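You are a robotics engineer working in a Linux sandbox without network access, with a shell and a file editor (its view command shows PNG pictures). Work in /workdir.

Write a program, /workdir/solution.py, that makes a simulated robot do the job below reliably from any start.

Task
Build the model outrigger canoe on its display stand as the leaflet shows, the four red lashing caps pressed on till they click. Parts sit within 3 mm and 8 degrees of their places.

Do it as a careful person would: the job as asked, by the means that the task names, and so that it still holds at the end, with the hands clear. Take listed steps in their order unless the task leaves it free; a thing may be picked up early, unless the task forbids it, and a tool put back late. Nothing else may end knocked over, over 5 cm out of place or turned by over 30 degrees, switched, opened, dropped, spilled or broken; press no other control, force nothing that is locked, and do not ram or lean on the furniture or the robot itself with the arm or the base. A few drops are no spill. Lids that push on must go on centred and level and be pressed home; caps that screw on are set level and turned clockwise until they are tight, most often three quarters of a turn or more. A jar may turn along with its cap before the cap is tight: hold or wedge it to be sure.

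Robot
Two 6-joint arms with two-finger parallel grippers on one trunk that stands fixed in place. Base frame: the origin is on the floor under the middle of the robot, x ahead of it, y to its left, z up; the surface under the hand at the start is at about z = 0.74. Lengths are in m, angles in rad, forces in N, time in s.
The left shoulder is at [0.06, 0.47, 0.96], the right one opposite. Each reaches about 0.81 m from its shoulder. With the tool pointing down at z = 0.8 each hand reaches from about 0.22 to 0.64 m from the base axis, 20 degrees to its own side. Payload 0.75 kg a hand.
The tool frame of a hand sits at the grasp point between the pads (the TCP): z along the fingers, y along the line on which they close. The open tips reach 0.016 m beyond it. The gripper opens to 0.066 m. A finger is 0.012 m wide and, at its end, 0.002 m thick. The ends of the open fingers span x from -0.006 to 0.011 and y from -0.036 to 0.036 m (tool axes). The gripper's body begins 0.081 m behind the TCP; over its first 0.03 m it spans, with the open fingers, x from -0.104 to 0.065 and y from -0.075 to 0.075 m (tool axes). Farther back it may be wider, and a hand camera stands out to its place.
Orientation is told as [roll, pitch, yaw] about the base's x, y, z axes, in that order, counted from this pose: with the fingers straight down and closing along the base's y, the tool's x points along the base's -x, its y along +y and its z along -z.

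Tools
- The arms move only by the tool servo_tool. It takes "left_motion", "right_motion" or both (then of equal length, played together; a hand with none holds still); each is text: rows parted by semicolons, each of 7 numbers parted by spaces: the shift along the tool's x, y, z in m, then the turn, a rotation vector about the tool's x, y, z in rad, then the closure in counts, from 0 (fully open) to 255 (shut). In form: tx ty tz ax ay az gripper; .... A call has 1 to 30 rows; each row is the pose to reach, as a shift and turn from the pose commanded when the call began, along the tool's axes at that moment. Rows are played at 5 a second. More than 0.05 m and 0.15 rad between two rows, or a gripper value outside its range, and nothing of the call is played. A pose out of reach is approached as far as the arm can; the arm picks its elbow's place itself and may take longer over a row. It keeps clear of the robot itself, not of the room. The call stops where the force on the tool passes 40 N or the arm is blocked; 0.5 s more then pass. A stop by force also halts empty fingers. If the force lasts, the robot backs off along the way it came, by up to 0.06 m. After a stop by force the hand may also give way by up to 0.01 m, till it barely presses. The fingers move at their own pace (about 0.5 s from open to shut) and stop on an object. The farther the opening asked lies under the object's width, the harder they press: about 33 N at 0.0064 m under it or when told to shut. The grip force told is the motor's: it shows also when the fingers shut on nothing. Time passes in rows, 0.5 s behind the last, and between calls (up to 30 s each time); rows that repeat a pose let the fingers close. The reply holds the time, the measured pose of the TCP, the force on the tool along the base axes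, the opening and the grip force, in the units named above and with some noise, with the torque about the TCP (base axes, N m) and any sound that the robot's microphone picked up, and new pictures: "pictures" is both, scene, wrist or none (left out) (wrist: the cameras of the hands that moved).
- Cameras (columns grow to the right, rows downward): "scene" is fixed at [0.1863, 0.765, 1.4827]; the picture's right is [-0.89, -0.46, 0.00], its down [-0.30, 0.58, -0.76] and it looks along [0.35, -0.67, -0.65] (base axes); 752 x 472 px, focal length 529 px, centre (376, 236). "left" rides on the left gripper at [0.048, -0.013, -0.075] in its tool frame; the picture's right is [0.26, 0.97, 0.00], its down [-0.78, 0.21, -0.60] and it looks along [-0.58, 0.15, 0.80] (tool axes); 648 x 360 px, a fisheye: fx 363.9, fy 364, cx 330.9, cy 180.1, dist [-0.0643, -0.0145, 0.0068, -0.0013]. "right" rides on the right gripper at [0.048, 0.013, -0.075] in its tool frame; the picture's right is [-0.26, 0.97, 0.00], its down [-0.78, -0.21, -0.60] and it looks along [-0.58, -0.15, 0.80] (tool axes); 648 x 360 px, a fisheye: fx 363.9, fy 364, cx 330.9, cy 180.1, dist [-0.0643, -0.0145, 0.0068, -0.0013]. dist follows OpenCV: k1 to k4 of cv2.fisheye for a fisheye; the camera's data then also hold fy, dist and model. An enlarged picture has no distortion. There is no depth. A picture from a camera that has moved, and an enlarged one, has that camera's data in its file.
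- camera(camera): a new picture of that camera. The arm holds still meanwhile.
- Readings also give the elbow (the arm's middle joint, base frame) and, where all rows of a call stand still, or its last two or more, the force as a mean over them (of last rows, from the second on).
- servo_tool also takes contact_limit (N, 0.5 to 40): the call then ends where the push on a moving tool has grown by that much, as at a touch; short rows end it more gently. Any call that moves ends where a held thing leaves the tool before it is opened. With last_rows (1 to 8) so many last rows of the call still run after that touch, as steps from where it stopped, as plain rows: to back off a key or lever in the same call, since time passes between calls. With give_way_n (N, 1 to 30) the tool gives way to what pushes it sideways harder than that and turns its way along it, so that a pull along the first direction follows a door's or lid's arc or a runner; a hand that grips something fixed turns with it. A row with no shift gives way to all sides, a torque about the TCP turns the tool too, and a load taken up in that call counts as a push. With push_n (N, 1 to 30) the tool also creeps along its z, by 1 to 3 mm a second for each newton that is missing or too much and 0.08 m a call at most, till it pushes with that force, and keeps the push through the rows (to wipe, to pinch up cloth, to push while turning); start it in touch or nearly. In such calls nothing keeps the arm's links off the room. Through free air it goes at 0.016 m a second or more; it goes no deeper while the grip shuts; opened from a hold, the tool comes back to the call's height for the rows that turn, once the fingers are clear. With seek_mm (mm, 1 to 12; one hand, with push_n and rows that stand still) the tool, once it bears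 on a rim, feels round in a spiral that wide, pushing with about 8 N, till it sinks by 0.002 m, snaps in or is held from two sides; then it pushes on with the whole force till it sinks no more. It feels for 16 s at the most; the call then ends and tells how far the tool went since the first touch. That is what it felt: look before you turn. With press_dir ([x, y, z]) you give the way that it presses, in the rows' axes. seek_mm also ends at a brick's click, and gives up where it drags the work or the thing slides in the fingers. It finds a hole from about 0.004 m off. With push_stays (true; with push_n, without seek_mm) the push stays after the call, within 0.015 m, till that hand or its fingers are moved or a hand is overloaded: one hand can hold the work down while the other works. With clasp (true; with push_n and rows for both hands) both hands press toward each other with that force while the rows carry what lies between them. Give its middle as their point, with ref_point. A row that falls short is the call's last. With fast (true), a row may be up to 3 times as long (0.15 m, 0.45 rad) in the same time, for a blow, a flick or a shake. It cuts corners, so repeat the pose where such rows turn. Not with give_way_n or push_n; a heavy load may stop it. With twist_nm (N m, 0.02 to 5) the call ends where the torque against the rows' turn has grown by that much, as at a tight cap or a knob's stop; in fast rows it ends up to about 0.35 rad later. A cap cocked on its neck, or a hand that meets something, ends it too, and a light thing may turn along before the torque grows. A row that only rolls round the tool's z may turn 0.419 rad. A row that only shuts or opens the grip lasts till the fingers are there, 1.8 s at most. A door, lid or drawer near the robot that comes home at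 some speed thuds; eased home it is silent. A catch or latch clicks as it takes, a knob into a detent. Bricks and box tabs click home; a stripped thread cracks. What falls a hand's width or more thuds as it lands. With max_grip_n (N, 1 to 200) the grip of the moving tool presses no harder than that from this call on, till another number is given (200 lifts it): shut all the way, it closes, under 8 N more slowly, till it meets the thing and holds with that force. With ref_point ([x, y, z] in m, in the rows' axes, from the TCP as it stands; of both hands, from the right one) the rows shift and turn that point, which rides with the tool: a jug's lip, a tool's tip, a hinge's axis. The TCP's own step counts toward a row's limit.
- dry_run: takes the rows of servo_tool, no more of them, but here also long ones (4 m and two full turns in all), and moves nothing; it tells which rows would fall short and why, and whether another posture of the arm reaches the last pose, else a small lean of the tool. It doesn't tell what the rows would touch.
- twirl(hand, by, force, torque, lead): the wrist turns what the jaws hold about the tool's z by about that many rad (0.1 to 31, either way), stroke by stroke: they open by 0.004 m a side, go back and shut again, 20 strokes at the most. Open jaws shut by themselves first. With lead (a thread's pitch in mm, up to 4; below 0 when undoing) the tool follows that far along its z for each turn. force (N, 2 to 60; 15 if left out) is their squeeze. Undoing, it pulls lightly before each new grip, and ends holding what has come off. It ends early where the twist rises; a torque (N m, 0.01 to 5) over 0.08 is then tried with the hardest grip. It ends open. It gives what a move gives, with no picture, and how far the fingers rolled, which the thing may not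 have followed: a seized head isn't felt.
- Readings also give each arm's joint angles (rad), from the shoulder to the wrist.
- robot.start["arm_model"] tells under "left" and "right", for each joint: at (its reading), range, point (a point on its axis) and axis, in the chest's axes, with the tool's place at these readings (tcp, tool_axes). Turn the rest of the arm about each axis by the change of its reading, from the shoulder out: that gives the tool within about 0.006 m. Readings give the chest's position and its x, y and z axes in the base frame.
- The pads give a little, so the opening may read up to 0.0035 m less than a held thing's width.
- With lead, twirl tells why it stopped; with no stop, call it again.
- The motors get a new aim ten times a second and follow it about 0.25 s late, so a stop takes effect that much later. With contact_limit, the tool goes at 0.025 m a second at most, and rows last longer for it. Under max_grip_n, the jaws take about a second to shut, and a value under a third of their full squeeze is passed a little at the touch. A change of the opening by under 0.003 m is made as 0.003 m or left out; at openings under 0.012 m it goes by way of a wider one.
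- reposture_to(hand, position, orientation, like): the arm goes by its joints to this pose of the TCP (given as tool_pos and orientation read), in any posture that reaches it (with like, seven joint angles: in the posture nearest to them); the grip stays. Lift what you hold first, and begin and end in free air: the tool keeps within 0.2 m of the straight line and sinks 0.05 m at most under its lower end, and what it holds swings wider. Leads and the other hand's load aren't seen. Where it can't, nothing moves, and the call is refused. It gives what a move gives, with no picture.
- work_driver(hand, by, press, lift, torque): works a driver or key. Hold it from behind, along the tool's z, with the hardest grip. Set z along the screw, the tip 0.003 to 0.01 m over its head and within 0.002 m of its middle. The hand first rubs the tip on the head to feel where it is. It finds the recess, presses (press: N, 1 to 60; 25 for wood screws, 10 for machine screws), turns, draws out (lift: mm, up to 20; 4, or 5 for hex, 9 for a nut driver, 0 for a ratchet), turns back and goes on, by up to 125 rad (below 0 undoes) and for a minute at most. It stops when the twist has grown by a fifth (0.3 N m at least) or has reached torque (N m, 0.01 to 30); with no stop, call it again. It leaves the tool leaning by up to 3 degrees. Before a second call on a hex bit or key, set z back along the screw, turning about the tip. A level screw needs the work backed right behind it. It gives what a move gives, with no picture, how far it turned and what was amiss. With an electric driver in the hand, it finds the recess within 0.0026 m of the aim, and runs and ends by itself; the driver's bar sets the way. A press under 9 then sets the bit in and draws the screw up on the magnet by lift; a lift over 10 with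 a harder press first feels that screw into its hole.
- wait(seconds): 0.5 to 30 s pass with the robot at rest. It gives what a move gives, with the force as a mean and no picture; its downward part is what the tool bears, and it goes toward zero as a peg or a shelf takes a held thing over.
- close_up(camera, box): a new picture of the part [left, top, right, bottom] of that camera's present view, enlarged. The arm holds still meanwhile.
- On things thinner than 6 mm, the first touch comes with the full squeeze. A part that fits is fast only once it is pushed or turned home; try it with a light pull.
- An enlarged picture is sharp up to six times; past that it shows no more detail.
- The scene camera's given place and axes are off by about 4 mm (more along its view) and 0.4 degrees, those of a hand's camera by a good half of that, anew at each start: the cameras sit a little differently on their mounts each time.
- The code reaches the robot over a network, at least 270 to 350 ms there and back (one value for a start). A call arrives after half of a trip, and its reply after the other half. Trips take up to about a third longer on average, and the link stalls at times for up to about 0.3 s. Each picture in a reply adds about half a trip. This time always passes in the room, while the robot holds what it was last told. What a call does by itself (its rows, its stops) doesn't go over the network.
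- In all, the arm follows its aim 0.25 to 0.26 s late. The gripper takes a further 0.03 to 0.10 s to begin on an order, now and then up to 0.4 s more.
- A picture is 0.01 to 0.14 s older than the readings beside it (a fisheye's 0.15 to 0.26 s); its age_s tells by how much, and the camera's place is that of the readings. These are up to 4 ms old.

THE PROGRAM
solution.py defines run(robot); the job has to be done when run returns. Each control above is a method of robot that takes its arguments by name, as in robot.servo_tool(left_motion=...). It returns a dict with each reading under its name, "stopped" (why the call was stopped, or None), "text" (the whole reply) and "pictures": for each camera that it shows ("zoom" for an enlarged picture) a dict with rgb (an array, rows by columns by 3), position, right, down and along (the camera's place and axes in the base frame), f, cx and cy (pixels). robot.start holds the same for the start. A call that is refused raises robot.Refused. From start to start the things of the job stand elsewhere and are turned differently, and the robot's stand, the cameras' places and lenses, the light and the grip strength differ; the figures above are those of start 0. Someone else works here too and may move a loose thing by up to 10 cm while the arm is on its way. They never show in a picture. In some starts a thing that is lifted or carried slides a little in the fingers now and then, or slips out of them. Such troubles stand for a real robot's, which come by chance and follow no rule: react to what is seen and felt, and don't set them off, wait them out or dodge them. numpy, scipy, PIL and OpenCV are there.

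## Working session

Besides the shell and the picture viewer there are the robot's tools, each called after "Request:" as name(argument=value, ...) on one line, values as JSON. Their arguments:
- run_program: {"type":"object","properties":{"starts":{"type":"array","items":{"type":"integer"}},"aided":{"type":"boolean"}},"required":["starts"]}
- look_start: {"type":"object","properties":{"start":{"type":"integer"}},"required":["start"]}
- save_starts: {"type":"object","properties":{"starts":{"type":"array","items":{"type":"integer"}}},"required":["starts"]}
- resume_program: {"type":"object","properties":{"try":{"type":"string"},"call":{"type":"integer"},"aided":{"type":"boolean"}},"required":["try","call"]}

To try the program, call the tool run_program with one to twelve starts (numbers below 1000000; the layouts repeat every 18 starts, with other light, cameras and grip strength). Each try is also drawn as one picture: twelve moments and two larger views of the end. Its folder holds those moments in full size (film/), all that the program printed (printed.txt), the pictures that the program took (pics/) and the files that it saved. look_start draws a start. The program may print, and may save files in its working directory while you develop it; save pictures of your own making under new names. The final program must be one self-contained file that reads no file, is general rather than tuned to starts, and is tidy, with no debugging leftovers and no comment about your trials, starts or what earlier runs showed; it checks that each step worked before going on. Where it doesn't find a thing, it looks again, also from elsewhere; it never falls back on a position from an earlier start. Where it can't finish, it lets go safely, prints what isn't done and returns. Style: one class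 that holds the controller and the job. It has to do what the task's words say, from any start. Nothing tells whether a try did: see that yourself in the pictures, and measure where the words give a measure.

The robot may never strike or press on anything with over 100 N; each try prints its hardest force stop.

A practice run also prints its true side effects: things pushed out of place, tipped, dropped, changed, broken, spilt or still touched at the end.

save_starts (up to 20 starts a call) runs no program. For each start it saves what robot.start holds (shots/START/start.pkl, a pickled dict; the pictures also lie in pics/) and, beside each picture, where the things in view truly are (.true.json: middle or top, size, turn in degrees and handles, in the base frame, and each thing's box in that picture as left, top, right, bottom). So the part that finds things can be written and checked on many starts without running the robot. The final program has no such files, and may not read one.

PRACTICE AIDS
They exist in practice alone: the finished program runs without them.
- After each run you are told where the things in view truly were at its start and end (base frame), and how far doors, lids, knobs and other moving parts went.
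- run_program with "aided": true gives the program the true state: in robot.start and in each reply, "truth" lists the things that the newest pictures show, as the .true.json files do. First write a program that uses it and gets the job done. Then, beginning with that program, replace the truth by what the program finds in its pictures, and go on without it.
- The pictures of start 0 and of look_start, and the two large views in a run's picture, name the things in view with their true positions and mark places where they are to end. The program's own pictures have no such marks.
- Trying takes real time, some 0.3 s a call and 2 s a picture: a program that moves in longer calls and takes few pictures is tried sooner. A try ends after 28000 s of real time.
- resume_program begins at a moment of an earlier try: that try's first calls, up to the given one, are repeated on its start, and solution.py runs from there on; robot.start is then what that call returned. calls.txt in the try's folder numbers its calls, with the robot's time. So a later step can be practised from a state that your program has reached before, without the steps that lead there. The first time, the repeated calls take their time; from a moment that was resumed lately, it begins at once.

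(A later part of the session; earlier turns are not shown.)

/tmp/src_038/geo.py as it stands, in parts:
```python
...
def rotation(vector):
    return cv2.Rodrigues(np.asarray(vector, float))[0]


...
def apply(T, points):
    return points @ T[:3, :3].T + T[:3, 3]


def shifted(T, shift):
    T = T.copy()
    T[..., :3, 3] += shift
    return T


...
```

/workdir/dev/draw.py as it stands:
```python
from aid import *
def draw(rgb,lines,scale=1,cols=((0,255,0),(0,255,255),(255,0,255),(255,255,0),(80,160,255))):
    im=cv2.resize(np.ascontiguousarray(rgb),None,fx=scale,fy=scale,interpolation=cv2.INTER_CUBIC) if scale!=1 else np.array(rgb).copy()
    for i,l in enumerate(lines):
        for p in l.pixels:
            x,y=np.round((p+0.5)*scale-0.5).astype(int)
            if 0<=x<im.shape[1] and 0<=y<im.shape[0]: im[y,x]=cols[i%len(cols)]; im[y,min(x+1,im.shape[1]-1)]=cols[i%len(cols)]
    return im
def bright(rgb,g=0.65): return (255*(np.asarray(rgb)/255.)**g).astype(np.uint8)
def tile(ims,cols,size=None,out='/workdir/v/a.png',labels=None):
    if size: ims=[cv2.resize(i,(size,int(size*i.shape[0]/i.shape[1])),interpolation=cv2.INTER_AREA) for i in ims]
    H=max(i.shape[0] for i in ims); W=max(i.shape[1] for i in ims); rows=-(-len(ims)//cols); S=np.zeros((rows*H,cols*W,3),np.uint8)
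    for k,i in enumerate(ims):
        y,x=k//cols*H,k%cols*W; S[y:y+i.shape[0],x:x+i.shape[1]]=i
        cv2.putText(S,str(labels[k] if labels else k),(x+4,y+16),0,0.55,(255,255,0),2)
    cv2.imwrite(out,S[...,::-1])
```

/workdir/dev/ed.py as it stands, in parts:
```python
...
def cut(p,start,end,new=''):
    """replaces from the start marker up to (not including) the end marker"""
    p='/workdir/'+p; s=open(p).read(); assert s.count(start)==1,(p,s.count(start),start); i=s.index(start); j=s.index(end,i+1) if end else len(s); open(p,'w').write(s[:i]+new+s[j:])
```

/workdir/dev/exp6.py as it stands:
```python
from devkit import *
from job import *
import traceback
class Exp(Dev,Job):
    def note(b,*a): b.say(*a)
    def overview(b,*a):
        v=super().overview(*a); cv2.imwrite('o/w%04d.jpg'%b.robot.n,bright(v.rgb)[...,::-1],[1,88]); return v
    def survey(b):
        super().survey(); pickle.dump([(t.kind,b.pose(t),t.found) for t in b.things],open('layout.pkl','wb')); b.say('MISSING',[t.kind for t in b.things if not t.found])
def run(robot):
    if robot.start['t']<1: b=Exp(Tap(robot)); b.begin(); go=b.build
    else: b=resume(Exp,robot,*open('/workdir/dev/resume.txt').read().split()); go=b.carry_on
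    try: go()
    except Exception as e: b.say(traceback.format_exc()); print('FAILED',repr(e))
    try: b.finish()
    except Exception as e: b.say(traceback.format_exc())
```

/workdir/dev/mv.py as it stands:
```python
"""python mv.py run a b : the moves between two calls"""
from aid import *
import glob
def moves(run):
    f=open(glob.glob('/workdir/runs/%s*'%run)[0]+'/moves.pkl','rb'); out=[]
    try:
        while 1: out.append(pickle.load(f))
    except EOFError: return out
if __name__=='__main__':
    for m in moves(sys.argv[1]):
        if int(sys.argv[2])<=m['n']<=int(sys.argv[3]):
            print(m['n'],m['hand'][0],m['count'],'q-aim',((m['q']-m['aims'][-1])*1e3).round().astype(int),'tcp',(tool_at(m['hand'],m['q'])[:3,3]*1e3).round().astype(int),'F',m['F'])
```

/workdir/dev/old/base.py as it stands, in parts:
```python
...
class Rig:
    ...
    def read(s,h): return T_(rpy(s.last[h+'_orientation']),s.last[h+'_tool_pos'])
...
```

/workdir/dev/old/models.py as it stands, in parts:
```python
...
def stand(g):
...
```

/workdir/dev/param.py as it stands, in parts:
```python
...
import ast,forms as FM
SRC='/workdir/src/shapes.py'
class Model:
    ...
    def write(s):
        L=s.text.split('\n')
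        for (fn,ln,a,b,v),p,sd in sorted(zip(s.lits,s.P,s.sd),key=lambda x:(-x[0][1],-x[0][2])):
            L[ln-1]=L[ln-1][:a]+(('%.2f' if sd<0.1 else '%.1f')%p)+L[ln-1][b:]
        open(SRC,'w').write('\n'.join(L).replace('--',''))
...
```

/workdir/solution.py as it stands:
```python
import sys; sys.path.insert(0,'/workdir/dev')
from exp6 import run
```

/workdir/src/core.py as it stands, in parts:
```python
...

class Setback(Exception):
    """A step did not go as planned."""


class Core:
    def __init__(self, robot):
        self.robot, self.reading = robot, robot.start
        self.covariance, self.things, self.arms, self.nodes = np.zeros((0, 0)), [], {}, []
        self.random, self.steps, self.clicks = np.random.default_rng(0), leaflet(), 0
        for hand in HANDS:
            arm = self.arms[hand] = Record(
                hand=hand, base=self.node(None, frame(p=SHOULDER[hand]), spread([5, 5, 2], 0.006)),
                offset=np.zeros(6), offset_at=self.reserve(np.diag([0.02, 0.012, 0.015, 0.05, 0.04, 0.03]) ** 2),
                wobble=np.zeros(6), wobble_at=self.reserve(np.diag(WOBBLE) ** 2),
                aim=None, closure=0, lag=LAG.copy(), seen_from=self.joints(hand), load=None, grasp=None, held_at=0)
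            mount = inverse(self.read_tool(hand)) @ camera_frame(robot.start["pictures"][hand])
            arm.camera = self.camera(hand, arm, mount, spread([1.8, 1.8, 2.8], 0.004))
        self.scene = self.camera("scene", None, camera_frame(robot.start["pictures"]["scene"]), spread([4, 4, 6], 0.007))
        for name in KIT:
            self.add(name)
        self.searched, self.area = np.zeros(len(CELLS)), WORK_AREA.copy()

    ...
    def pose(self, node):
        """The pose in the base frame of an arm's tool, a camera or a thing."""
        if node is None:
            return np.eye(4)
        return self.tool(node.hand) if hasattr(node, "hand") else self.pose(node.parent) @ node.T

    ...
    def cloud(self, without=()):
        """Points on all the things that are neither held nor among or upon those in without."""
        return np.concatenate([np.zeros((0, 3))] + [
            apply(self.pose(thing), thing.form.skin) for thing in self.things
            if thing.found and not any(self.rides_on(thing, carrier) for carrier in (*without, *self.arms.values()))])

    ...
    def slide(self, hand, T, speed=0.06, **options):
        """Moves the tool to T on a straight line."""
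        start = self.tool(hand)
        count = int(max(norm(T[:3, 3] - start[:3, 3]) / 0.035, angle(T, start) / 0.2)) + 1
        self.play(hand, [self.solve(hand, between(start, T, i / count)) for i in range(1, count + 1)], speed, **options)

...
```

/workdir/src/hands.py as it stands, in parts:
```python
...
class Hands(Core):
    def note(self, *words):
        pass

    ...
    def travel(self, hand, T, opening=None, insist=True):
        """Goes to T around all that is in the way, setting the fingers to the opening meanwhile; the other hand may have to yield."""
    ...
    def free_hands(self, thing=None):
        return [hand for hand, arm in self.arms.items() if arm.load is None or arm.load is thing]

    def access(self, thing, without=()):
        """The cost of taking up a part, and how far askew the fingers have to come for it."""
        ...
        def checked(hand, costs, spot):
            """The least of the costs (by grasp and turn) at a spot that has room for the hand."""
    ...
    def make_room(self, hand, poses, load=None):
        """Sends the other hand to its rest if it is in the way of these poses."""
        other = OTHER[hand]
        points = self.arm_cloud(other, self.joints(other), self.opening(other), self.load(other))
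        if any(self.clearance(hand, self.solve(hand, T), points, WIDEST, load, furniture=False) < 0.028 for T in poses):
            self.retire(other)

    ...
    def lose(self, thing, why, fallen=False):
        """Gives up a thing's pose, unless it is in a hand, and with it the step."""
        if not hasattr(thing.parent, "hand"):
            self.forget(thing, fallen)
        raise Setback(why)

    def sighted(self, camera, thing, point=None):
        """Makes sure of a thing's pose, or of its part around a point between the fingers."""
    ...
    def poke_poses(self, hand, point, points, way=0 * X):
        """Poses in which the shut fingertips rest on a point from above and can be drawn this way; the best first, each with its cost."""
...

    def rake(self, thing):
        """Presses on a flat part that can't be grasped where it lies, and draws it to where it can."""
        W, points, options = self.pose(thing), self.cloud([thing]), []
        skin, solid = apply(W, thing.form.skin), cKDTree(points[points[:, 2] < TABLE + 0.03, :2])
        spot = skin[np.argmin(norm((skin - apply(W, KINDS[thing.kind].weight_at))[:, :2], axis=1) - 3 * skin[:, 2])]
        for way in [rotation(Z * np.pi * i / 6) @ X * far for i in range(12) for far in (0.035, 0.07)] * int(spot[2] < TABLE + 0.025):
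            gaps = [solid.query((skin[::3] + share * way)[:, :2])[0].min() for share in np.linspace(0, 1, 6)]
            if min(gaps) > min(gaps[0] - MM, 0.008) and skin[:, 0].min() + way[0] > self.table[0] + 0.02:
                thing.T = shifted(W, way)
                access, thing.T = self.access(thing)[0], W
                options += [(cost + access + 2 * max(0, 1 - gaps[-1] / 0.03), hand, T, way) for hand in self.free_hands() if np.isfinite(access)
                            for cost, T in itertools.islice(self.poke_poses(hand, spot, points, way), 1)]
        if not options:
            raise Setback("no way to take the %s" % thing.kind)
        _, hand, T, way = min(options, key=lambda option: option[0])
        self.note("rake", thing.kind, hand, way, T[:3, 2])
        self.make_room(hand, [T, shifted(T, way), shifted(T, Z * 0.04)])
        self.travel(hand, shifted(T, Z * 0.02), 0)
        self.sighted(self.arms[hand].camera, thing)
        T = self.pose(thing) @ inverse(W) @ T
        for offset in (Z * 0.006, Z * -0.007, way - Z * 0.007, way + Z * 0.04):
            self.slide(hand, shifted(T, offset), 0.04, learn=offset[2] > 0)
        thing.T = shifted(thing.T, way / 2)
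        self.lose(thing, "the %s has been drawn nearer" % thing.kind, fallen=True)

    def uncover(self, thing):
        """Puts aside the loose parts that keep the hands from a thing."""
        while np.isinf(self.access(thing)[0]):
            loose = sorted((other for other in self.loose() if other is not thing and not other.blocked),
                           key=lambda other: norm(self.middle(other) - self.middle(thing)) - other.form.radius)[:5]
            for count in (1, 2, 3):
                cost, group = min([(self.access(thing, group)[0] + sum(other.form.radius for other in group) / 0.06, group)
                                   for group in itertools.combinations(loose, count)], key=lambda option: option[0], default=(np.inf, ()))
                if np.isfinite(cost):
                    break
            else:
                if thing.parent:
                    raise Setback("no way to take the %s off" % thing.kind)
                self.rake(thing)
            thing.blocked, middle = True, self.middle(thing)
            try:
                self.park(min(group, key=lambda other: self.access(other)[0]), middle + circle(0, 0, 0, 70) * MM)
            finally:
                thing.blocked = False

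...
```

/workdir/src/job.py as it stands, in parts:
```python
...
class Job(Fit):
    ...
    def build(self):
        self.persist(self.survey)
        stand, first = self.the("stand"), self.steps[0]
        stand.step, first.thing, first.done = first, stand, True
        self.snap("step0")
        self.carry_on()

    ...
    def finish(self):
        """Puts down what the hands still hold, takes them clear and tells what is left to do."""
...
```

```bash
cd /workdir; for f in geo forms shapes sight body; do echo "== $f"; head -14 src/$f.py; done; grep -n "self.note\|self.snap\|self.rel" src/*.py | wc -l; python -c "import pyflakes" ; python --version; cat dev/devkit.py
```

```text
== geo
import contextlib
import itertools
import math
from types import SimpleNamespace as Record

import cv2
import numpy as np
from scipy.spatial import ConvexHull, cKDTree
from scipy.spatial.transform import Rotation

# ------------------------------------------------------------------ geometry

MM = 1e-3
X, Y, Z = np.eye(3)
== forms
from geo import *

# ------------------------------------------------------------------ shapes (given in mm)

FACES = 26
# Colours as log brightness and two log colour ratios, against those of the table top: the mean and its spread.
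TONES = {
    "table": ((-0.03, 0, 0), (0.14, 0.035, 0.045)),
    "blue": ((-0.2, -1.15, -0.88), (0.4, 0.3, 0.22)),
    "dark": ((-0.65, 0.07, 0.12), (0.3, 0.12, 0.14)),
    "orange": ((-0.12, 0.25, 0.43), (0.33, 0.09, 0.15)),
    "pale": ((0.33, -0.08, 0.04), (0.22, 0.05, 0.07)),
    "red": ((-0.3, 0.92, 0.22), (0.27, 0.19, 0.11)),
    "rust": ((-0.35, 0.45, 0.18), (0.4, 0.15, 0.16)),
== shapes
from forms import *


def stand_shape():
    board, thick = 12, 3.8
    pieces = [box(-150, 150, -175 / 2, 175 / 2, 0, board, "blue")]
    for s in (-1, 1):
        for x, y, outer, low, high, bed, top in ((60, 55.0, 28.2, 20.5, 23.6, 24.8, 34.0), (50, -61.5, 18.5, 10.1, 18.0, 25.2, 35.1)):
            x0, x1 = s * x - thick, s * x + thick
            pieces.append(box(x0, x1, y - outer, y + outer, board, bed, "dark"))
            pieces += [loft([oblong(x0, x1, y + k * low, y + k * outer, bed), oblong(x0, x1, y + k * high, y + k * outer, top)], "dark") for k in (-1, 1)]
        x, y, radius, top = s * 128.3, -5.3, 9.3, 30.3
        pieces += [lathe(x, y, [(radius, board), (radius, top)]), mark(circle(x, y, top, 4.0))]
    return shape(*pieces)
== sight
from shapes import *

# ------------------------------------------------------------------ edges in pictures

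DIRECTIONS = 12
CHANNELS = np.array([[0.35, 0.45, 0.2], [1.5, -1.5, 0], [0.55, 0.55, -1.1]], np.float32)


def camera_frame(picture):
    u, _, v = np.linalg.svd(np.array([picture["right"], picture["down"], picture["along"]]).T)
    return frame(u @ v, picture["position"])


def make_view(picture):
== body
from sight import *

# ------------------------------------------------------------------ the gripper

FINGERS = {side: finger_shape(side) for side in (-1, 1)}
PAD = np.array([3.5, 0, 11]) * MM
TIP = PAD + Z * 0.005
WIDEST = 0.066
CLOSURES = ([0, 0.0099, 0.019, 0.035, 0.05, WIDEST], [255, 220, 180, 120, 60, 0])
STIFFNESS = np.array([43, 265, 227, 10.4, 37, 10.4])
WOBBLE = np.array([1.5, 2, 2, 3, 3, 3]) * 1e-3
# Friction leaves each joint this far from its aim (rad), after turning backward and forward.
LAG = np.array([[3.8, 52, 11.5, 2.6, 4.7, 4.5], [-3.1, 2.5, -1, -3.6, -5.2, -3.2]]) * 1e-3
# A joint that moves at all ends up about this far from where it should.
31
Python 3.13.15
"""development wrappers: logging, overlays, snapshots"""
from draw import *
import os,copy
class Dev:
    tag=''; keep=False
    def begin(s): s.views=[]; s.t0=time.time(); os.makedirs('o',exist_ok=True)
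    def say(s,*a): print('[%d %.0fs]'%(s.robot.n,s.reading['t']),*a,file=open('log.txt','a'))
    def align(s,view,things,*a,**k):
        sc=super().align(view,things,*a,**k); n=s.robot.n
        im=draw(bright(view.rgb),s.outlines(view,things,700)); cv2.putText(im,'%d %s %s'%(n,view.camera.name,' '.join('%s%.2f'%((t.kind or 'f')[:3],x) for t,x in zip(things,sc))),(5,im.shape[0]-8),0,0.7,(255,255,0),2)
        cv2.imwrite('o/%04d.jpg'%n,im[...,::-1],[1,88])
        if s.keep:
            arm=view.camera.parent
            pickle.dump(dict(pic=s.robot.last['pictures']['zoom'],Tc=s.pose(view.camera),cam=view.camera.name,mount=view.camera.T,w={h:s.opening(h) for h in HANDS},tools={h:s.tool(h) for h in HANDS},q={h:s.joints(h) for h in HANDS},
                things=[(t.kind,s.pose(t),getattr(t.parent,'hand',None)) for t in s.things if t.found],tag=s.tag),open('o/%04d.pkl'%n,'wb'))
        return sc
    def send(s,hand,aims,**k):
        q0=s.joints(hand); a0=joints_for(hand,s.aim(hand))
        try: super().send(hand,aims,**k)
        finally: pickle.dump(dict(n=s.robot.n,hand=hand,q0=q0,a0=a0,aims=[joints_for(hand,a) for a in aims[-3:]],count=len(aims),q=s.joints(hand),F=s.reading[hand+'_contact_force'],T=s.reading[hand+'_ft_torque']),open('moves.pkl','ab'))
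    def snap(s,name):
        d={k:v for k,v in vars(s).items() if k not in('robot','views')}; d['reading']={k:v for k,v in s.reading.items() if k!='pictures'}
        forms={id(v.form):k for k,v in KINDS.items()}
        class P(pickle.Pickler):
            def persistent_id(p,o): return forms.get(id(o))
        P(open('snap_%s_%d.pkl'%(name,s.robot.n),'wb')).dump(d)
    def unsnap(s,path):
        class U(pickle.Unpickler):
            def persistent_load(p,k): return KINDS[k].form
        vars(s).update(U(open(path,'rb')).load()); s.robot.n=int(path.split('_')[-1][:-4]); s.begin()
def sheet(run,ids,cols=4,size=480,out='/workdir/v/a.png'):
    import glob
    d=glob.glob('/workdir/runs/%s*'%run)[0]; fs=sorted(glob.glob(d+'/o/*.jpg'))
    fs=[f for f in fs if (ids[0]<=int(f[-8:-4])<=ids[1] if isinstance(ids,tuple) else int(f[-8:-4]) in ids)]
    tile([cv2.imread(f)[...,::-1] for f in fs],cols,size,out,['']*len(fs))
def resume(cls,robot,run,name):
    import glob
    b=cls.__new__(cls); b.robot=Tap(robot); b.unsnap(glob.glob('/workdir/runs/%s*/snap_%s_*.pkl'%(run,name))[-1]); return b
if __name__=='__main__': sheet(sys.argv[1],eval(sys.argv[2]),*map(int,sys.argv[3:]))Traceback (most recent call last):
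  File "<string>", line 1, in <module>
    import pyflakes
ModuleNotFoundError: No module named 'pyflakes'
```

```bash
cd /workdir; cat > dev/build.py <<'EOF'
"""python dev/build.py [out]: joins src/* into one self-contained file"""
import ast,re,sys
SRC='/workdir/src/'
def stripped(name):
    text=open(SRC+name+'.py').read(); tree=ast.parse(text); lines=text.split('\n'); drop=set()
    def dev(s): return isinstance(s,ast.Expr) and isinstance(s.value,ast.Call) and isinstance(s.value.func,ast.Attribute) and s.value.func.attr in('note','snap')
    for node in ast.walk(tree):
        for field in('body','orelse','finalbody'):
            body=getattr(node,field,None)
            if isinstance(body,list):
                assert not body or not all(dev(s) for s in body),(name,body[0].lineno)
                for s in body:
                    if dev(s) or isinstance(s,ast.ImportFrom) and s.names[0].name=='*': drop|=set(range(s.lineno-1,s.end_lineno))
                    if isinstance(s,ast.FunctionDef) and s.name in('note','rel'): drop|=set(range(s.lineno-1,s.end_lineno+1))
    return '\n'.join(l for i,l in enumerate(lines) if i not in drop).strip('\n')
head=open(SRC+'head.txt').read().strip('\n')
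parts=[head+'\n'+stripped('geo')]+[stripped(n) for n in('forms','shapes','sight','body','kit')]
consts,bodies=[],[]
for n in('core','hands','seek','fit','job'):
    a,b=re.split(r'^class (?:Core|Hands|Seek|Fit|Job)\b.*\n',stripped(n),flags=re.M)
    if n=='core': a,exc=a.split('class Setback'); exc='class Setback'+exc.strip('\n')
    if n=='job': b,run=b.split('\ndef run(')
    if a.strip(): consts.append(a.strip('\n'))
    bodies.append(b.strip('\n'))
parts+=['# ------------------------------------------------------------------ the job\n\n'+'\n'.join(consts),exc,
        'class Builder:\n    """The controller of both arms, and the job that they do."""\n\n'+'\n\n'.join(bodies),'def run('+run.replace('Job(','Builder(').strip('\n')]
text='\n\n\n'.join(parts)+'\n'
tree=ast.parse(text)
# unused names
names=[n.id for n in ast.walk(tree) if isinstance(n,ast.Name) and isinstance(n.ctx,ast.Load)]+[n.attr for n in ast.walk(tree) if isinstance(n,ast.Attribute)]
for n in ast.walk(tree):
    if isinstance(n,ast.FunctionDef):
        if n.name not in names and n.name not in('run','__init__'): print('unused def',n.name)
        loads={x.id for x in ast.walk(n) if isinstance(x,ast.Name) and isinstance(x.ctx,ast.Load)}
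        un={x.id for x in ast.walk(n) if isinstance(x,ast.Name) and isinstance(x.ctx,ast.Store)}|{a.arg for a in n.args.args}
        un-=loads|{'_','self'}
        if un: print('unused in',n.name,un)
for n in tree.body:
    if isinstance(n,ast.Assign):
        for x in ast.walk(n.targets[0]):
            if isinstance(x,ast.Name) and x.id not in names: print('unused const',x.id)
defs=[n.name for c in tree.body if isinstance(c,ast.ClassDef) for n in c.body if isinstance(n,ast.FunctionDef)]
print('dups',{d for d in defs if defs.count(d)>1},'lines',text.count('\n'),'longest',max(map(len,text.split('\n'))))
open(sys.argv[1] if len(sys.argv)>1 else '/workdir/solution.py','w').write(text)
EOF
cat > src/head.txt <<'EOF'
"""Builds the model outrigger canoe on its display stand.

The parts are found by laying the outlines of their known shapes on the cameras' pictures. One Kalman filter holds their
poses together with the errors of the arms and cameras. The stand is drawn within easy reach; then each part is taken
up, brought over its place while both hands' cameras watch, lowered into its joints and checked. The caps are pressed
till they are heard to click.
"""
EOF
cat >> src/job.py <<'EOF'


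def run(robot):
    job = Job(robot)
    try:
        job.build()
    except Setback as setback:
        print(setback)
    finally:
        job.finish()
EOF
python dev/build.py /tmp/sol.py; cd /tmp; time python -c "import sol"
```

```text
unused in handover {'points'}
unused in carry_on {'i'}
dups set() lines 2702 longest 182
real	0m1.904s
user	0m1.885s
sys	0m0.133s
```

```bash
cd /workdir; ls runs | tail -12; grep -n "rake\|SETBACK" runs/039_start33/log.txt | head -30; ls runs/039_start33 | head -30
```

```text
038_start45
038_start49
038_start50
038_start53
039_start21
039_start24
039_start27
039_start33
039_start34
039_start35
039_start38
039_start41
325:[686 1231s] rake prow left [-0.03   0.017  0.   ] [ 0.618 -0.297 -0.728]
327:[692 1254s] SETBACK the prow has been drawn nearer
331:[697 1266s] rake prow left [-0.03   0.017  0.   ] [ 0.554 -0.313 -0.771]
333:[703 1289s] SETBACK the prow has been drawn nearer
339:[710 1304s] rake prow left [-0.03   0.017  0.   ] [ 0.63  -0.242 -0.738]
341:[716 1325s] SETBACK the prow has been drawn nearer
347:[723 1337s] rake prow left [-0.03   0.017  0.   ] [ 0.491 -0.393 -0.777]
349:[729 1358s] SETBACK the prow has been drawn nearer
355:[738 1379s] rake prow left [-0.03   0.017  0.   ] [ 0.47  -0.476 -0.744]
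357:[744 1400s] SETBACK the prow has been drawn nearer
363:[751 1412s] rake prow left [-0.061 -0.035  0.   ] [ 0.44  -0.479 -0.76 ]
365:[758 1433s] SETBACK the prow has been drawn nearer
371:[765 1446s] rake prow left [-0.017  0.03   0.   ] [ 0.602 -0.299 -0.74 ]
373:[771 1466s] SETBACK the prow has been drawn nearer
379:[778 1478s] rake prow left [-0.03   0.017  0.   ] [ 0.585 -0.282 -0.76 ]
381:[784 1500s] SETBACK the prow has been drawn nearer
532:[1115 1990s] rake prow left [-0.035  0.061  0.   ] [ 0.433 -0.509 -0.744]
534:[1122 2014s] SETBACK the prow has been drawn nearer
540:[1129 2029s] rake prow left [-0.035  0.061  0.   ] [ 0.484 -0.473 -0.736]
542:[1137 2059s] SETBACK the prow has been drawn nearer
546:[1142 2068s] rake prow left [-0.035  0.061  0.   ] [ 0.443 -0.455 -0.773]
548:[1150 2099s] SETBACK the prow has been drawn nearer
554:[1157 2111s] rake prow left [0.   0.07 0.  ] [ 0.49  -0.554 -0.673]
556:[1163 2128s] SETBACK the prow has been drawn nearer
561:[1169 2142s] SETBACK no way to take the prow
562:[1169 2142s] SETBACK no way to take the prow
563:[1169 2142s] SETBACK no way to take the prow
564:[1169 2142s] SETBACK no way to take the prow
586:[1194 2171s] SETBACK no way to take the prow
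587:[1194 2171s] SETBACK no way to take the prow
calls.txt
film
film.png
layout.pkl
log.txt
moves.pkl
o
pics
printed.txt
snap_step0_77.pkl
snap_step10_481.pkl
snap_step11_551.pkl
snap_step12_585.pkl
snap_step13_626.pkl
snap_step14_686.pkl
snap_step15_1169.pkl
snap_step15_1194.pkl
snap_step15_784.pkl
snap_step16_840.pkl
snap_step17_878.pkl
snap_step18_910.pkl
snap_step19_1023.pkl
snap_step1_106.pkl
snap_step20_1082.pkl
snap_step2_156.pkl
snap_step3_182.pkl
snap_step4_216.pkl
snap_step5_269.pkl
snap_step6_301.pkl
snap_step7_347.pkl
```

```bash
cd /workdir/dev; sed -n 325,341p ../runs/039_start33/log.txt; python mv.py 039_start33 686 693; sed -n 686,694p ../runs/039_start33/calls.txt | cut -c1-250; python devkit.py 039_start33 "(686,697)" 3 500
```

```text
[686 1231s] rake prow left [-0.03   0.017  0.   ] [ 0.618 -0.297 -0.728]
[688 1240s]   sighted prow [0.742]
[692 1254s] SETBACK the prow has been drawn nearer
[692 1254s] examine [461. 347. 767.] ['prow']
[696 1266s]   try prow [0.775 0.629 0.766]
[697 1266s] confirm left prow [np.float64(0.69), np.float64(0.68)] [655.  76. 746.]
[697 1266s] rake prow left [-0.03   0.017  0.   ] [ 0.554 -0.313 -0.771]
[699 1276s]   sighted prow [0.754]
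[703 1289s] SETBACK the prow has been drawn nearer
[703 1289s] examine [461. 347. 767.] ['prow']
[706 1295s] examine [642.  78. 748.] ['prow']
[707 1295s]   try prow [0.791 0.656 1.   ]
[708 1295s] confirm scene prow [np.float64(0.69), np.float64(0.69)] [656.  75. 745.]
[710 1304s] recheck prow True True
[710 1304s] rake prow left [-0.03   0.017  0.   ] [ 0.63  -0.242 -0.738]
[712 1311s]   sighted prow [0.744]
[716 1325s] SETBACK the prow has been drawn nearer
687 l 16 q-aim [ 1  9 12 -9  3 11] tcp [635  74 779] F [-14.9, 13.2, 6.5]
689 l 6 q-aim [ 2  4  3 -4  6  5] tcp [636  71 770] F [-17.3, 13.9, 8.6]
690 l 6 q-aim [  0 -10  -4   3   5  -5] tcp [641  69 770] F [-5.6, 3.5, 11.9]
691 l 25 q-aim [-2 55 -4 -8 10  6] tcp [606  88 758] F [16.7, -15.8, -12.5]
692 l 10 q-aim [  1  57  -7  22   8 -21] tcp [607  89 804] F [12.8, -10.4, -9.9]
686 1231.8 s close_up
687 1240.4 s servo_tool
688 1240.7 s close_up
689 1243.1 s servo_tool
690 1245.2 s servo_tool
691 1251.3 s servo_tool
692 1254.1 s servo_tool
693 1254.4 s close_up
694 1260.8 s servo_tool
```

View /workdir/v/a.png

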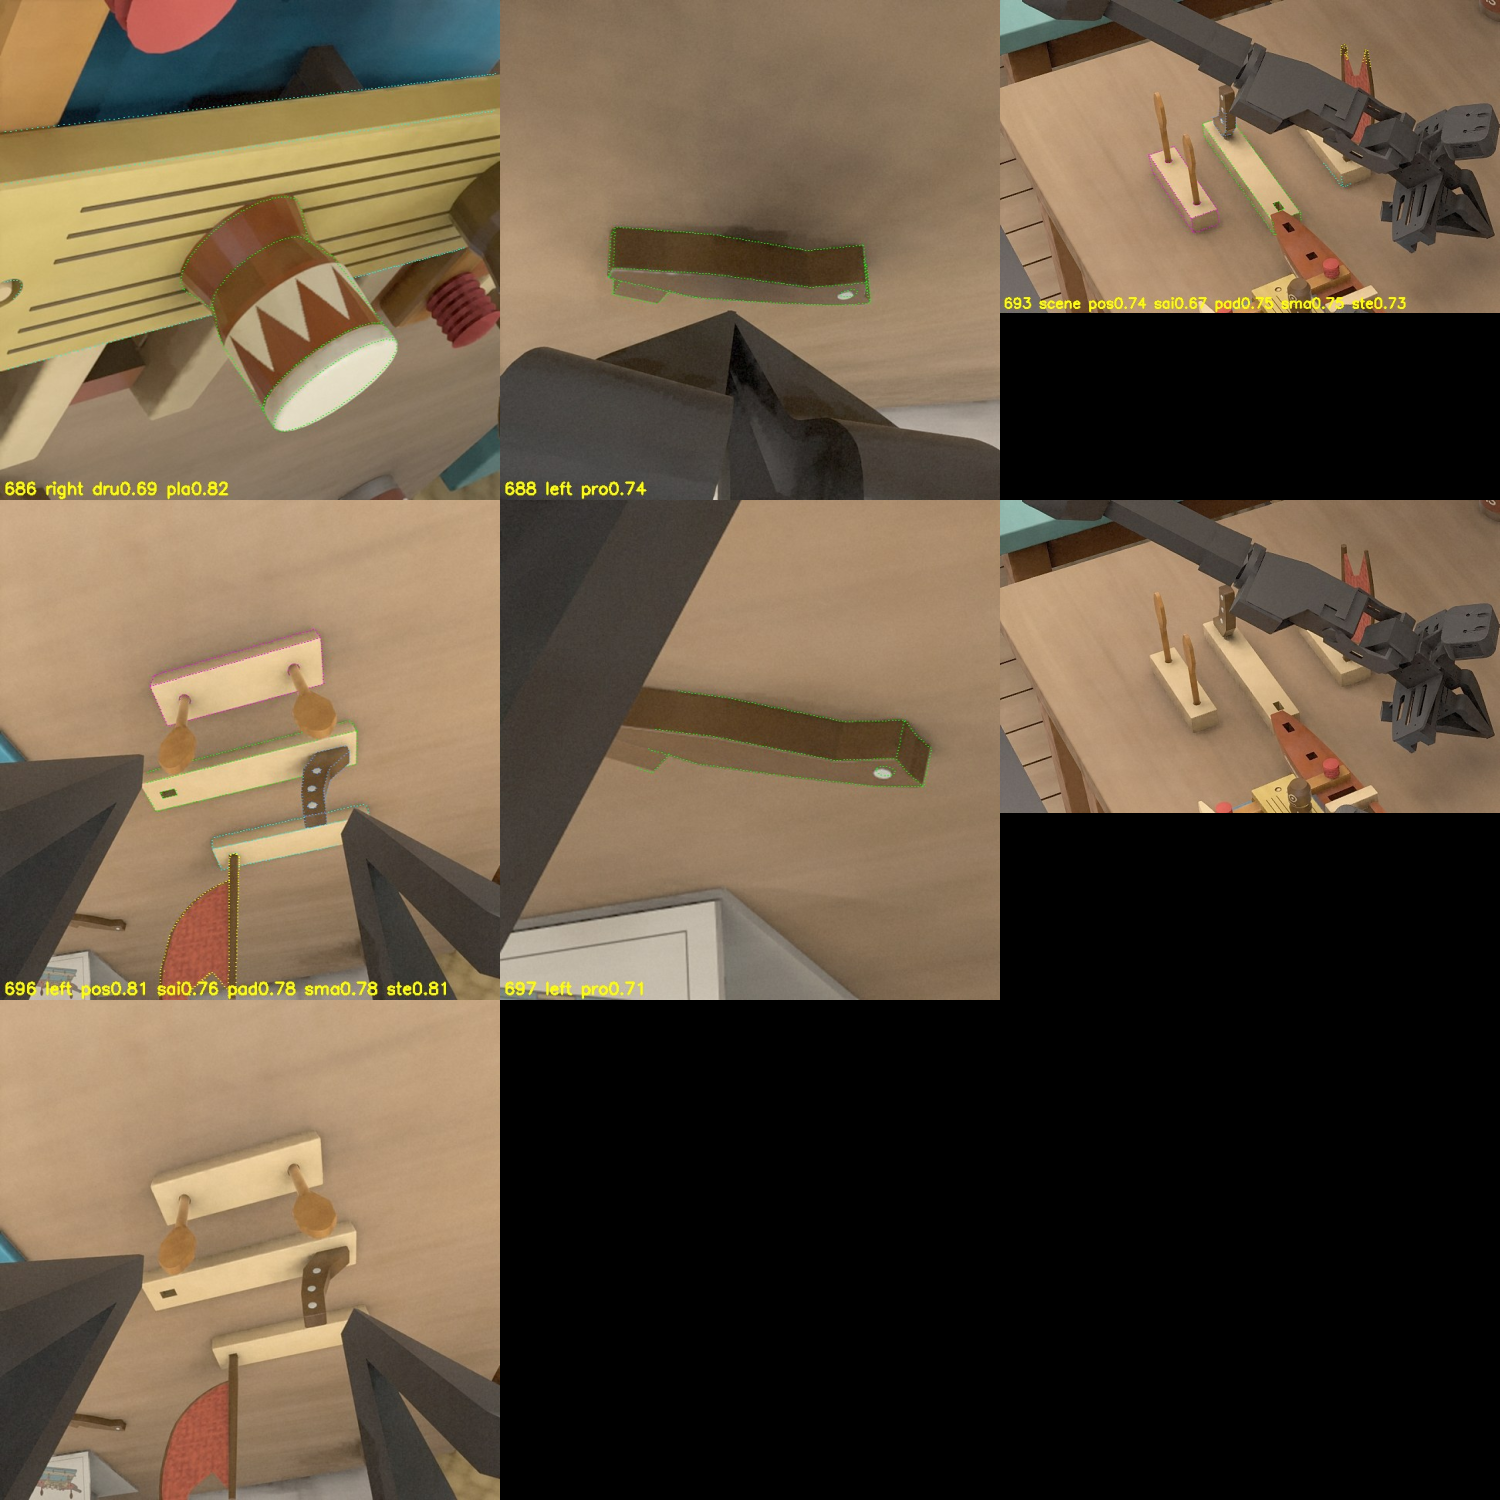

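```bash
cd /workdir; sed -n 1,73p src/body.py; cat dev/t20.py | head -60
```

```text
from sight import *

# ------------------------------------------------------------------ the gripper

FINGERS = {side: finger_shape(side) for side in (-1, 1)}
PAD = np.array([3.5, 0, 11]) * MM
TIP = PAD + Z * 0.005
WIDEST = 0.066
CLOSURES = ([0, 0.0099, 0.019, 0.035, 0.05, WIDEST], [255, 220, 180, 120, 60, 0])
STIFFNESS = np.array([43, 265, 227, 10.4, 37, 10.4])
WOBBLE = np.array([1.5, 2, 2, 3, 3, 3]) * 1e-3
# Friction leaves each joint this far from its aim (rad), after turning backward and forward.
LAG = np.array([[3.8, 52, 11.5, 2.6, 4.7, 4.5], [-3.1, 2.5, -1, -3.6, -5.2, -3.2]]) * 1e-3
# A joint that moves at all ends up about this far from where it should.
JITTER = np.array([1.3, 2.5, 2.5, 2.2, 2.8, 2.5]) * 1e-3


def gripper_body(hand):
    """The rail, wrist, motor and camera."""
    y = -13 * SIDE[hand]
    return [box(-23, 23, -79, 79, -109, -74), box(-37, 32, -34, 34, -225, -100), box(-110, -37, -26, 26, -149, -97), box(23, 69, y - 15, y + 15, -99, -72)]


JAWS = [*[loft([oblong(-2, 9, 0, s * 2, 16), oblong(-32, 32, s * 5, s * 28, -62)]) for s in (-1, 1)],
        *[box(-32, 32, s * 5, s * 28, -80, -62) for s in (-1, 1)]]
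BODY = {hand: shape(*gripper_body(hand)) for hand in HANDS}
GRIPPER = {hand: shape(*JAWS, *gripper_body(hand)) for hand in HANDS}
GRIPPER_SIDES = np.array([-1, 1, -1, 1, 0, 0, 0, 0])
GRIPPER_SLACK = np.array([0, 0, 2, 2, 4, 4, 4, 3]) * MM
LIMBS = {1: shape(box(-30, 85, -55, 55, -30, 325)), 2: shape(box(-28, 28, -42, 42, -25, 300))}


def gripper_gap(hand, points, opening):
    """The least gap between the gripper and points in the tool's frame."""
    near = points[(np.abs(points - [-0.02, 0, -0.1]) < [0.125, 0.115, 0.155]).all(1)]
    if not len(near):
        return 0.03
    planes = GRIPPER[hand].planes[:, :6]
    reach = planes[..., 3] - planes[..., 1] * GRIPPER_SIDES[:, None] * opening / 2 - GRIPPER_SLACK[:, None]
    return (planes[..., :3].reshape(-1, 3) @ near.T + reach.reshape(-1, 1)).reshape(-1, 6, len(near)).max(1).min()


def gripper_points(hand, opening, step=1):
    """Points on the gripper's surface, in the tool's frame."""
    return np.concatenate([BODY[hand].skin[::6 * step**2], *[form.skin[::step] + Y * side * opening / 2 for side, form in FINGERS.items()]])


def tip_height(T, opening):
    """How high the lowest corner of the fingertips is."""
    x, y, z, height = np.moveaxis(T[..., 2, :], -1, 0)
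    return height + z * 0.016 + np.minimum(x * -0.002, x * 0.009) - np.abs(y) * (opening / 2 + 0.002)


def headroom(T, corners):
    """How far points that ride on T (one pose or many) are from the table, and from the bench and the feet of the arms."""
    x, z = (T[..., i, :3] @ corners.T + T[..., i, 3:] for i in (0, 2))
    return np.minimum(z - TABLE, np.minimum(np.maximum(x - 0.18, z - 0.835), np.maximum(x - 0.13, z - 1.02))).min(-1)


def spread_for(width):
    """The opening with which the fingers go around something of this width."""
    return np.minimum(WIDEST, width + 13 * MM)


def raised(T, width):
    """A grasp's pose, moved up a little where the fingertips would touch the table."""
    return shifted(T, np.clip(TABLE + 1.5 * MM - tip_height(T, spread_for(width)), 0, 5 * MM)[..., None] * Z)


def skewed(T, width, askew):
    """A grasp's pose turned about the vertical, and the width it has to span: the fingers turn the part as they close."""
    R, pad = rotation(Z * askew), T[..., :3, :3] @ PAD + T[..., :3, 3]
    return shifted(frame(R) @ T, pad - pad @ R.T), width / math.cos(askew) + 0.022 * abs(math.tan(askew))
"""offline: the whole job with perfect sight and no physics"""
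import os; os.chdir('/tmp')
from mock import *
from top import *
from job import *
import traceback
STOP=os.environ.get('STOP')
class Dry(Job):
    verbose=False
    def note(b,*a):
        if not isinstance(a[0],str): return
        if a[0]=='rake': b.way=a[3]; b.out.append('rake %s %s %s %s'%(a[1],a[2],a[3].round(3),a[4].round(2)))
        if b.verbose: print(*a)
        elif a[0] in('SETBACK','park','ROUTE') or str(a[0]).startswith('plan') and a[-1]: b.out.append(' '.join(map(str,a if not str(a[0]).startswith('plan') else (b.now,a[0][5:],a[-1]))))
        if a[0]=='-----': b.now=a[2]
    def snap(b,n): b.last=[(t.kind,b.pose(t)) for t in b.things if t.found] if n in('step2','step0') else b.last
    def look(b,camera,things,*a,**k): return np.full(len(things),0.8)
    def face(b,*a): return True
    def regain(b,t,c): return np.full(len(c),0.8)
    def find_again(b,t):
        if t.seen_at is None: raise Setback('found no '+t.kind)
        t.T=shifted(t.T,b.way/2); t.found=True
    def present(b,step,hand):
        if step.kind==STOP: raise KeyboardInterrupt
        super().present(step,hand)
    def search(b,*a,**k): pass
    def lean_on(b,h,q,f): b.clicks+=f==12
    def grip(b,hand,o,**k):
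        super().grip(hand,o,**k)
    def pick(b,th,hand,g,a=0): b.robot.width[hand]=g.width; a and b.out.append("askew %s %.1f"%(th.kind,a)); super().pick(th,hand,g,a)
    def open_and_leave(b,hand): b.robot.width[hand]=0; super().open_and_leave(hand)
    def lag(b,arm,q,way): return 0*q
    def survey(b):
        L=found(b.k); b.searched=np.zeros(len(CELLS))
        for t in b.things:
            n=t.kind; i=next((i for i,(m,W) in enumerate(L) if m==n),None)
            if i is not None: b.put(t,None,L.pop(i)[1])
        b.table=(b.cloud()[:,0].min(),0.68,-0.55,0.55); b.front=max(b.table[0]+0.06,0.385)
        for t in b.things:
            if not t.found and t.kind in('cap','seat'):
                s,c=b.free_spots(t,b.cloud()); ok=(s[:,1,3]<-0.22)&(s[:,2,2]>0.99); b.put(t,None,s[ok][0])
        for h in HANDS: b.slide(h,frame(DOWN,REST*[1,SIDE[h],1]))
class M(Mock):
    def servo_tool(s,**kw):
        r=super().servo_tool(**kw)
        for h in HANDS: r[h+'_grip_width']=s.r[h+'_grip_width']=max(s.r[h+'_grip_width'],s.width[h])
        return r
ims=[]
for k in map(int,sys.argv[1].split(',')):
    m=M(k); m.width=dict.fromkeys(HANDS,0); b=Dry(m); b.k=k%18; b.random=np.random.default_rng(k//18); b.out=[]; b.verbose=len(sys.argv)>2; t0=time.time()
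    try: b.build()
    except (Setback,KeyboardInterrupt) as e: pass
    except Exception: traceback.print_exc()
    W=b.pose(b.the('stand')); print(k,'%.0fs'%(time.time()-t0),'sim %.0f'%m.r['t'],(W[:2,3]*1e3).round(),round(np.degrees(heading(W))),'undone',sum(not s.done for s in b.steps),'|'.join(dict.fromkeys(b.out)).replace('handover','H').replace('relay','R'),flush=True); pickle.dump((b.last,[(t.kind,b.pose(t)) for t in b.things if t.found]),open('/tmp/dry%d.pkl'%k,'wb'))
```

```bash
cd /workdir; export PYTHONPATH=/workdir/dev; python - <<'EOF'
from ed import *
cut('src/hands.py','    def rake(self, thing):','    def uncover(','''    def rake(self, thing):
        """Puts the fingertips behind a low part that can't be grasped where it lies, and draws it to where it can."""
        W, points, options = self.pose(thing), self.cloud([thing]), []
        skin, weight = apply(W, thing.form.skin), apply(W, KINDS[thing.kind].weight_at)
        solid, ground = cKDTree(points[points[:, 2] < TABLE + 0.03, :2]), self.ground(weight)
        for ahead, far in itertools.product([rotation(Z * np.pi * i / 6) @ X for i in range(12)], (0.035, 0.07)):
            way, inline = ahead * far, skin[np.abs((skin - weight) @ np.cross(Z, ahead)) < 0.006]
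            spot = np.r_[(weight + ahead * (((inline - weight) @ ahead).min() - 0.008))[:2], ground + 0.0055]
            gaps = [solid.query((skin[::3] + share * way)[:, :2])[0].min() for share in np.linspace(0, 1, 6)]
            if min(gaps) > min(gaps[0] - MM, 0.008) and skin[:, 0].min() + way[0] > self.table[0] + 0.02 and skin[:, 2].max() < ground + 0.035:
                thing.T = shifted(W, way)
                access, thing.T = self.access(thing)[0], W
                options += [(cost + access + 2 * max(0, 1 - gaps[-1] / 0.03), hand, T, way + ahead * 0.005) for hand in self.free_hands()
                            if np.isfinite(access) for cost, T in itertools.islice(self.poke_poses(hand, spot, points, way), 1)]
        if not options:
            raise Setback("no way to take the %s" % thing.kind)
        _, hand, T, way = min(options, key=lambda option: option[0])
        self.note("rake", thing.kind, hand, way, T[:3, 2])
        above = Z * (skin[:, 2].max() - ground)
        self.make_room(hand, [T, shifted(T, way), shifted(T, Z * 0.04)])
        self.travel(hand, shifted(T, above + Z * 0.012), 0)
        self.sighted(self.arms[hand].camera, thing)
        T = shifted(T, (apply(self.pose(thing), KINDS[thing.kind].weight_at) - weight) * [1, 1, 0])
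        for offset in (above, 0 * Z, way, way + Z * 0.04):
            self.slide(hand, shifted(T, offset), 0.04, learn=offset is above)
        thing.T = shifted(thing.T, way * 0.7)
        self.lose(thing, "the %s has been drawn nearer" % thing.kind, fallen=True)

''')
EOF
cd dev; export OMP_NUM_THREADS=1 OPENBLAS_NUM_THREADS=1; cat ed.py; (timeout 550 python t20.py 15 > /tmp/t20_15.txt 2>&1 &) ; grep -v "try\|confirm" ../runs/039_start41/log.txt | sed -n '/-----/,$p' | cut -c1-170 | head -90
```

```text
def sub(p,a,b):
    p='/workdir/'+p; s=open(p).read(); assert s.count(a)==1,(p,s.count(a),a); open(p,'w').write(s.replace(a,b))
def cut(p,start,end,new=''):
    """replaces from the start marker up to (not including) the end marker"""
    p='/workdir/'+p; s=open(p).read(); assert s.count(start)==1,(p,s.count(start),start); i=s.index(start); j=s.index(end,i+1) if end else len(s); open(p,'w').write(s[:i]+new+s[j:])
[82 147s] ----- 1 float
[82 147s] drag 13.88 -> 9.77
[84 155s]   sighted stand [0.68]
[86 157s]   sighted stand [0.678 0.789 0.762]
[90 163s] grip stand left 56.8 56.4
[95 175s] drag 10.97 -> 9.11
[97 179s]   sighted stand [0.688]
[99 182s]   sighted stand [0.657 0.77  0.774]
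[102 187s] grip stand left 37.1 37.0
[108 206s] SETBACK the stand is not where it was dragged
[108 206s] examine [673. 128. 748.] ['stand']
[112 212s] recheck stand True True
[112 212s] plan 1.33 left [0. 0. 9.] [ 0.588  0.    -0.809] None
[115 221s]   sighted float [0.796]
[117 224s]   sighted float [0.818 0.815 0.782]
[119 227s] grip float left 19.5 20.6
[124 239s]   REGAIN float [0.71 0.73] [0.7  0.73] [ -0.3   0.5   0.1 -15.    5.8  -5.9]
[126 239s]   insp [0.65 0.7 ] [0.75 0.54] rel [-1.1  0.3 29.3  0.6  0.1 -0.7]
[130 245s]   insp [0.65 0.62] [0.74 0.56] rel [-0.6  0.5 15.  -0.3  0.1  0.3]
[133 251s]   trimmed 3 [ 0.4 -0.7  0.  -0.2 -0.2  0.1] 5.9
[134 252s]   down 8.5 [-1.6  0.4  6.8  0.   0.7  0.1] 7.4
[135 253s]   down 4.5 [-0.9 -0.2  2.6 -0.1  0.3  0.1] 2.8
[136 254s]   down 0.5 [ 0.4 -0.3  1.  -0.  -0.   0.1] 1.0
[138 254s]   insp [0.76 0.56] [0.76 0.59] rel [ 0.3 -0.2  0.8 -0.1 -0.3  0.3]
[142 260s]   insp [0.75 0.64] [0.73 0.63] rel [ 0.5 -0.1  0.8 -0.5 -0.2  0.3]
[142 260s] ----- 2 hull
[142 260s] park cap
[142 260s] plan 0.77 left [ 0.  0. 10.] [ 0.588  0.    -0.809] None
[145 274s]   sighted cap [0.685]
[147 277s]   sighted cap [0.716 0.849 0.729]
[149 281s] grip cap left 13.7 15.6
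[152 289s]   sighted cap [0.446]
[153 289s]   REGAIN cap [0.78] [0.49] [  5.5   0.8  -2.    6.7 -49.2  -5.9]
[158 298s]   sighted cap [0.717]
[158 298s] park boom
[158 298s] plan 0.95 right [ 0. 52.  6.] [ 0.    -0.743 -0.669] None
[160 305s]   sighted boom [0.741]
[162 308s]   sighted boom [0.741 0.767 0.805]
[164 313s] grip boom right 13.9 14.2
[165 315s] SETBACK no place to put the boom down
[167 320s]   sighted boom [0.751]
[172 328s]   sighted boom [0.799]
[172 328s] park boom
[172 328s] plan 0.02 right [ 0. 52.  6.] [ 0.    -0.208 -0.978] None
[174 333s]   sighted boom [0.773]
[176 336s]   sighted boom [0.786 0.745 0.828]
[178 340s] grip boom right 13.8 14.2
[179 341s] SETBACK no place to put the boom down
[181 344s]   sighted boom [0.797]
[186 351s]   sighted boom [0.793]
[186 351s] park boom
[186 351s] plan 2.39 right [ 0. 52.  6.] [ 0.    -0.208 -0.978] relay
[188 356s]   sighted boom [0.783]
[190 358s]   sighted boom [0.803 0.754 0.837]
[192 362s] grip boom right 13.8 14.2
[195 367s]   sighted boom [0.799]
[200 374s]   sighted boom [0.795]
[200 374s] plan 0.06 left [ 0. 52.  6.] [ 0.    -0.208 -0.978] None
[203 384s]   sighted boom [0.789]
[205 387s]   sighted boom [0.753 0.853 0.788]
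[207 390s] grip boom left 13.8 14.2
[208 392s] SETBACK no place to put the boom down
[210 395s]   sighted boom [0.734]
[215 402s]   sighted boom [0.768]
[215 402s] park boom
[215 402s] plan 0.02 left [ 0. 52.  6.] [ 0.    -0.208 -0.978] None
[217 410s]   sighted boom [0.787]
[219 413s]   sighted boom [0.813 0.835 0.778]
[221 416s] grip boom left 13.8 14.2
[222 418s] SETBACK no place to put the boom down
[224 425s]   sighted boom [0.782]
[229 432s]   sighted boom [0.783]
[229 432s] park boom
[229 432s] plan 0.00 left [0. 0. 6.] [ 0.  0. -1.] None
[231 437s]   sighted boom [0.79]
[233 439s]   sighted boom [0.766 0.856 0.776]
[235 443s] grip boom left 13.8 14.2
[236 445s] SETBACK no place to put the boom down
[238 451s]   sighted boom [0.809]
[243 458s]   sighted boom [0.8]
[243 458s] park boom
[243 458s] plan 0.00 left [0. 0. 6.] [ 0.  0. -1.] None
[245 462s]   sighted boom [0.814]
[247 464s]   sighted boom [0.801 0.847 0.763]
[250 469s] grip boom left 13.8 14.2
[251 471s] SETBACK no place to put the boom down
[254 480s]   sighted boom [0.768]
[259 487s]   sighted boom [0.786]
[259 487s] park boom
[259 487s] plan 0.00 left [0. 0. 6.] [ 0.  0. -1.] None
```

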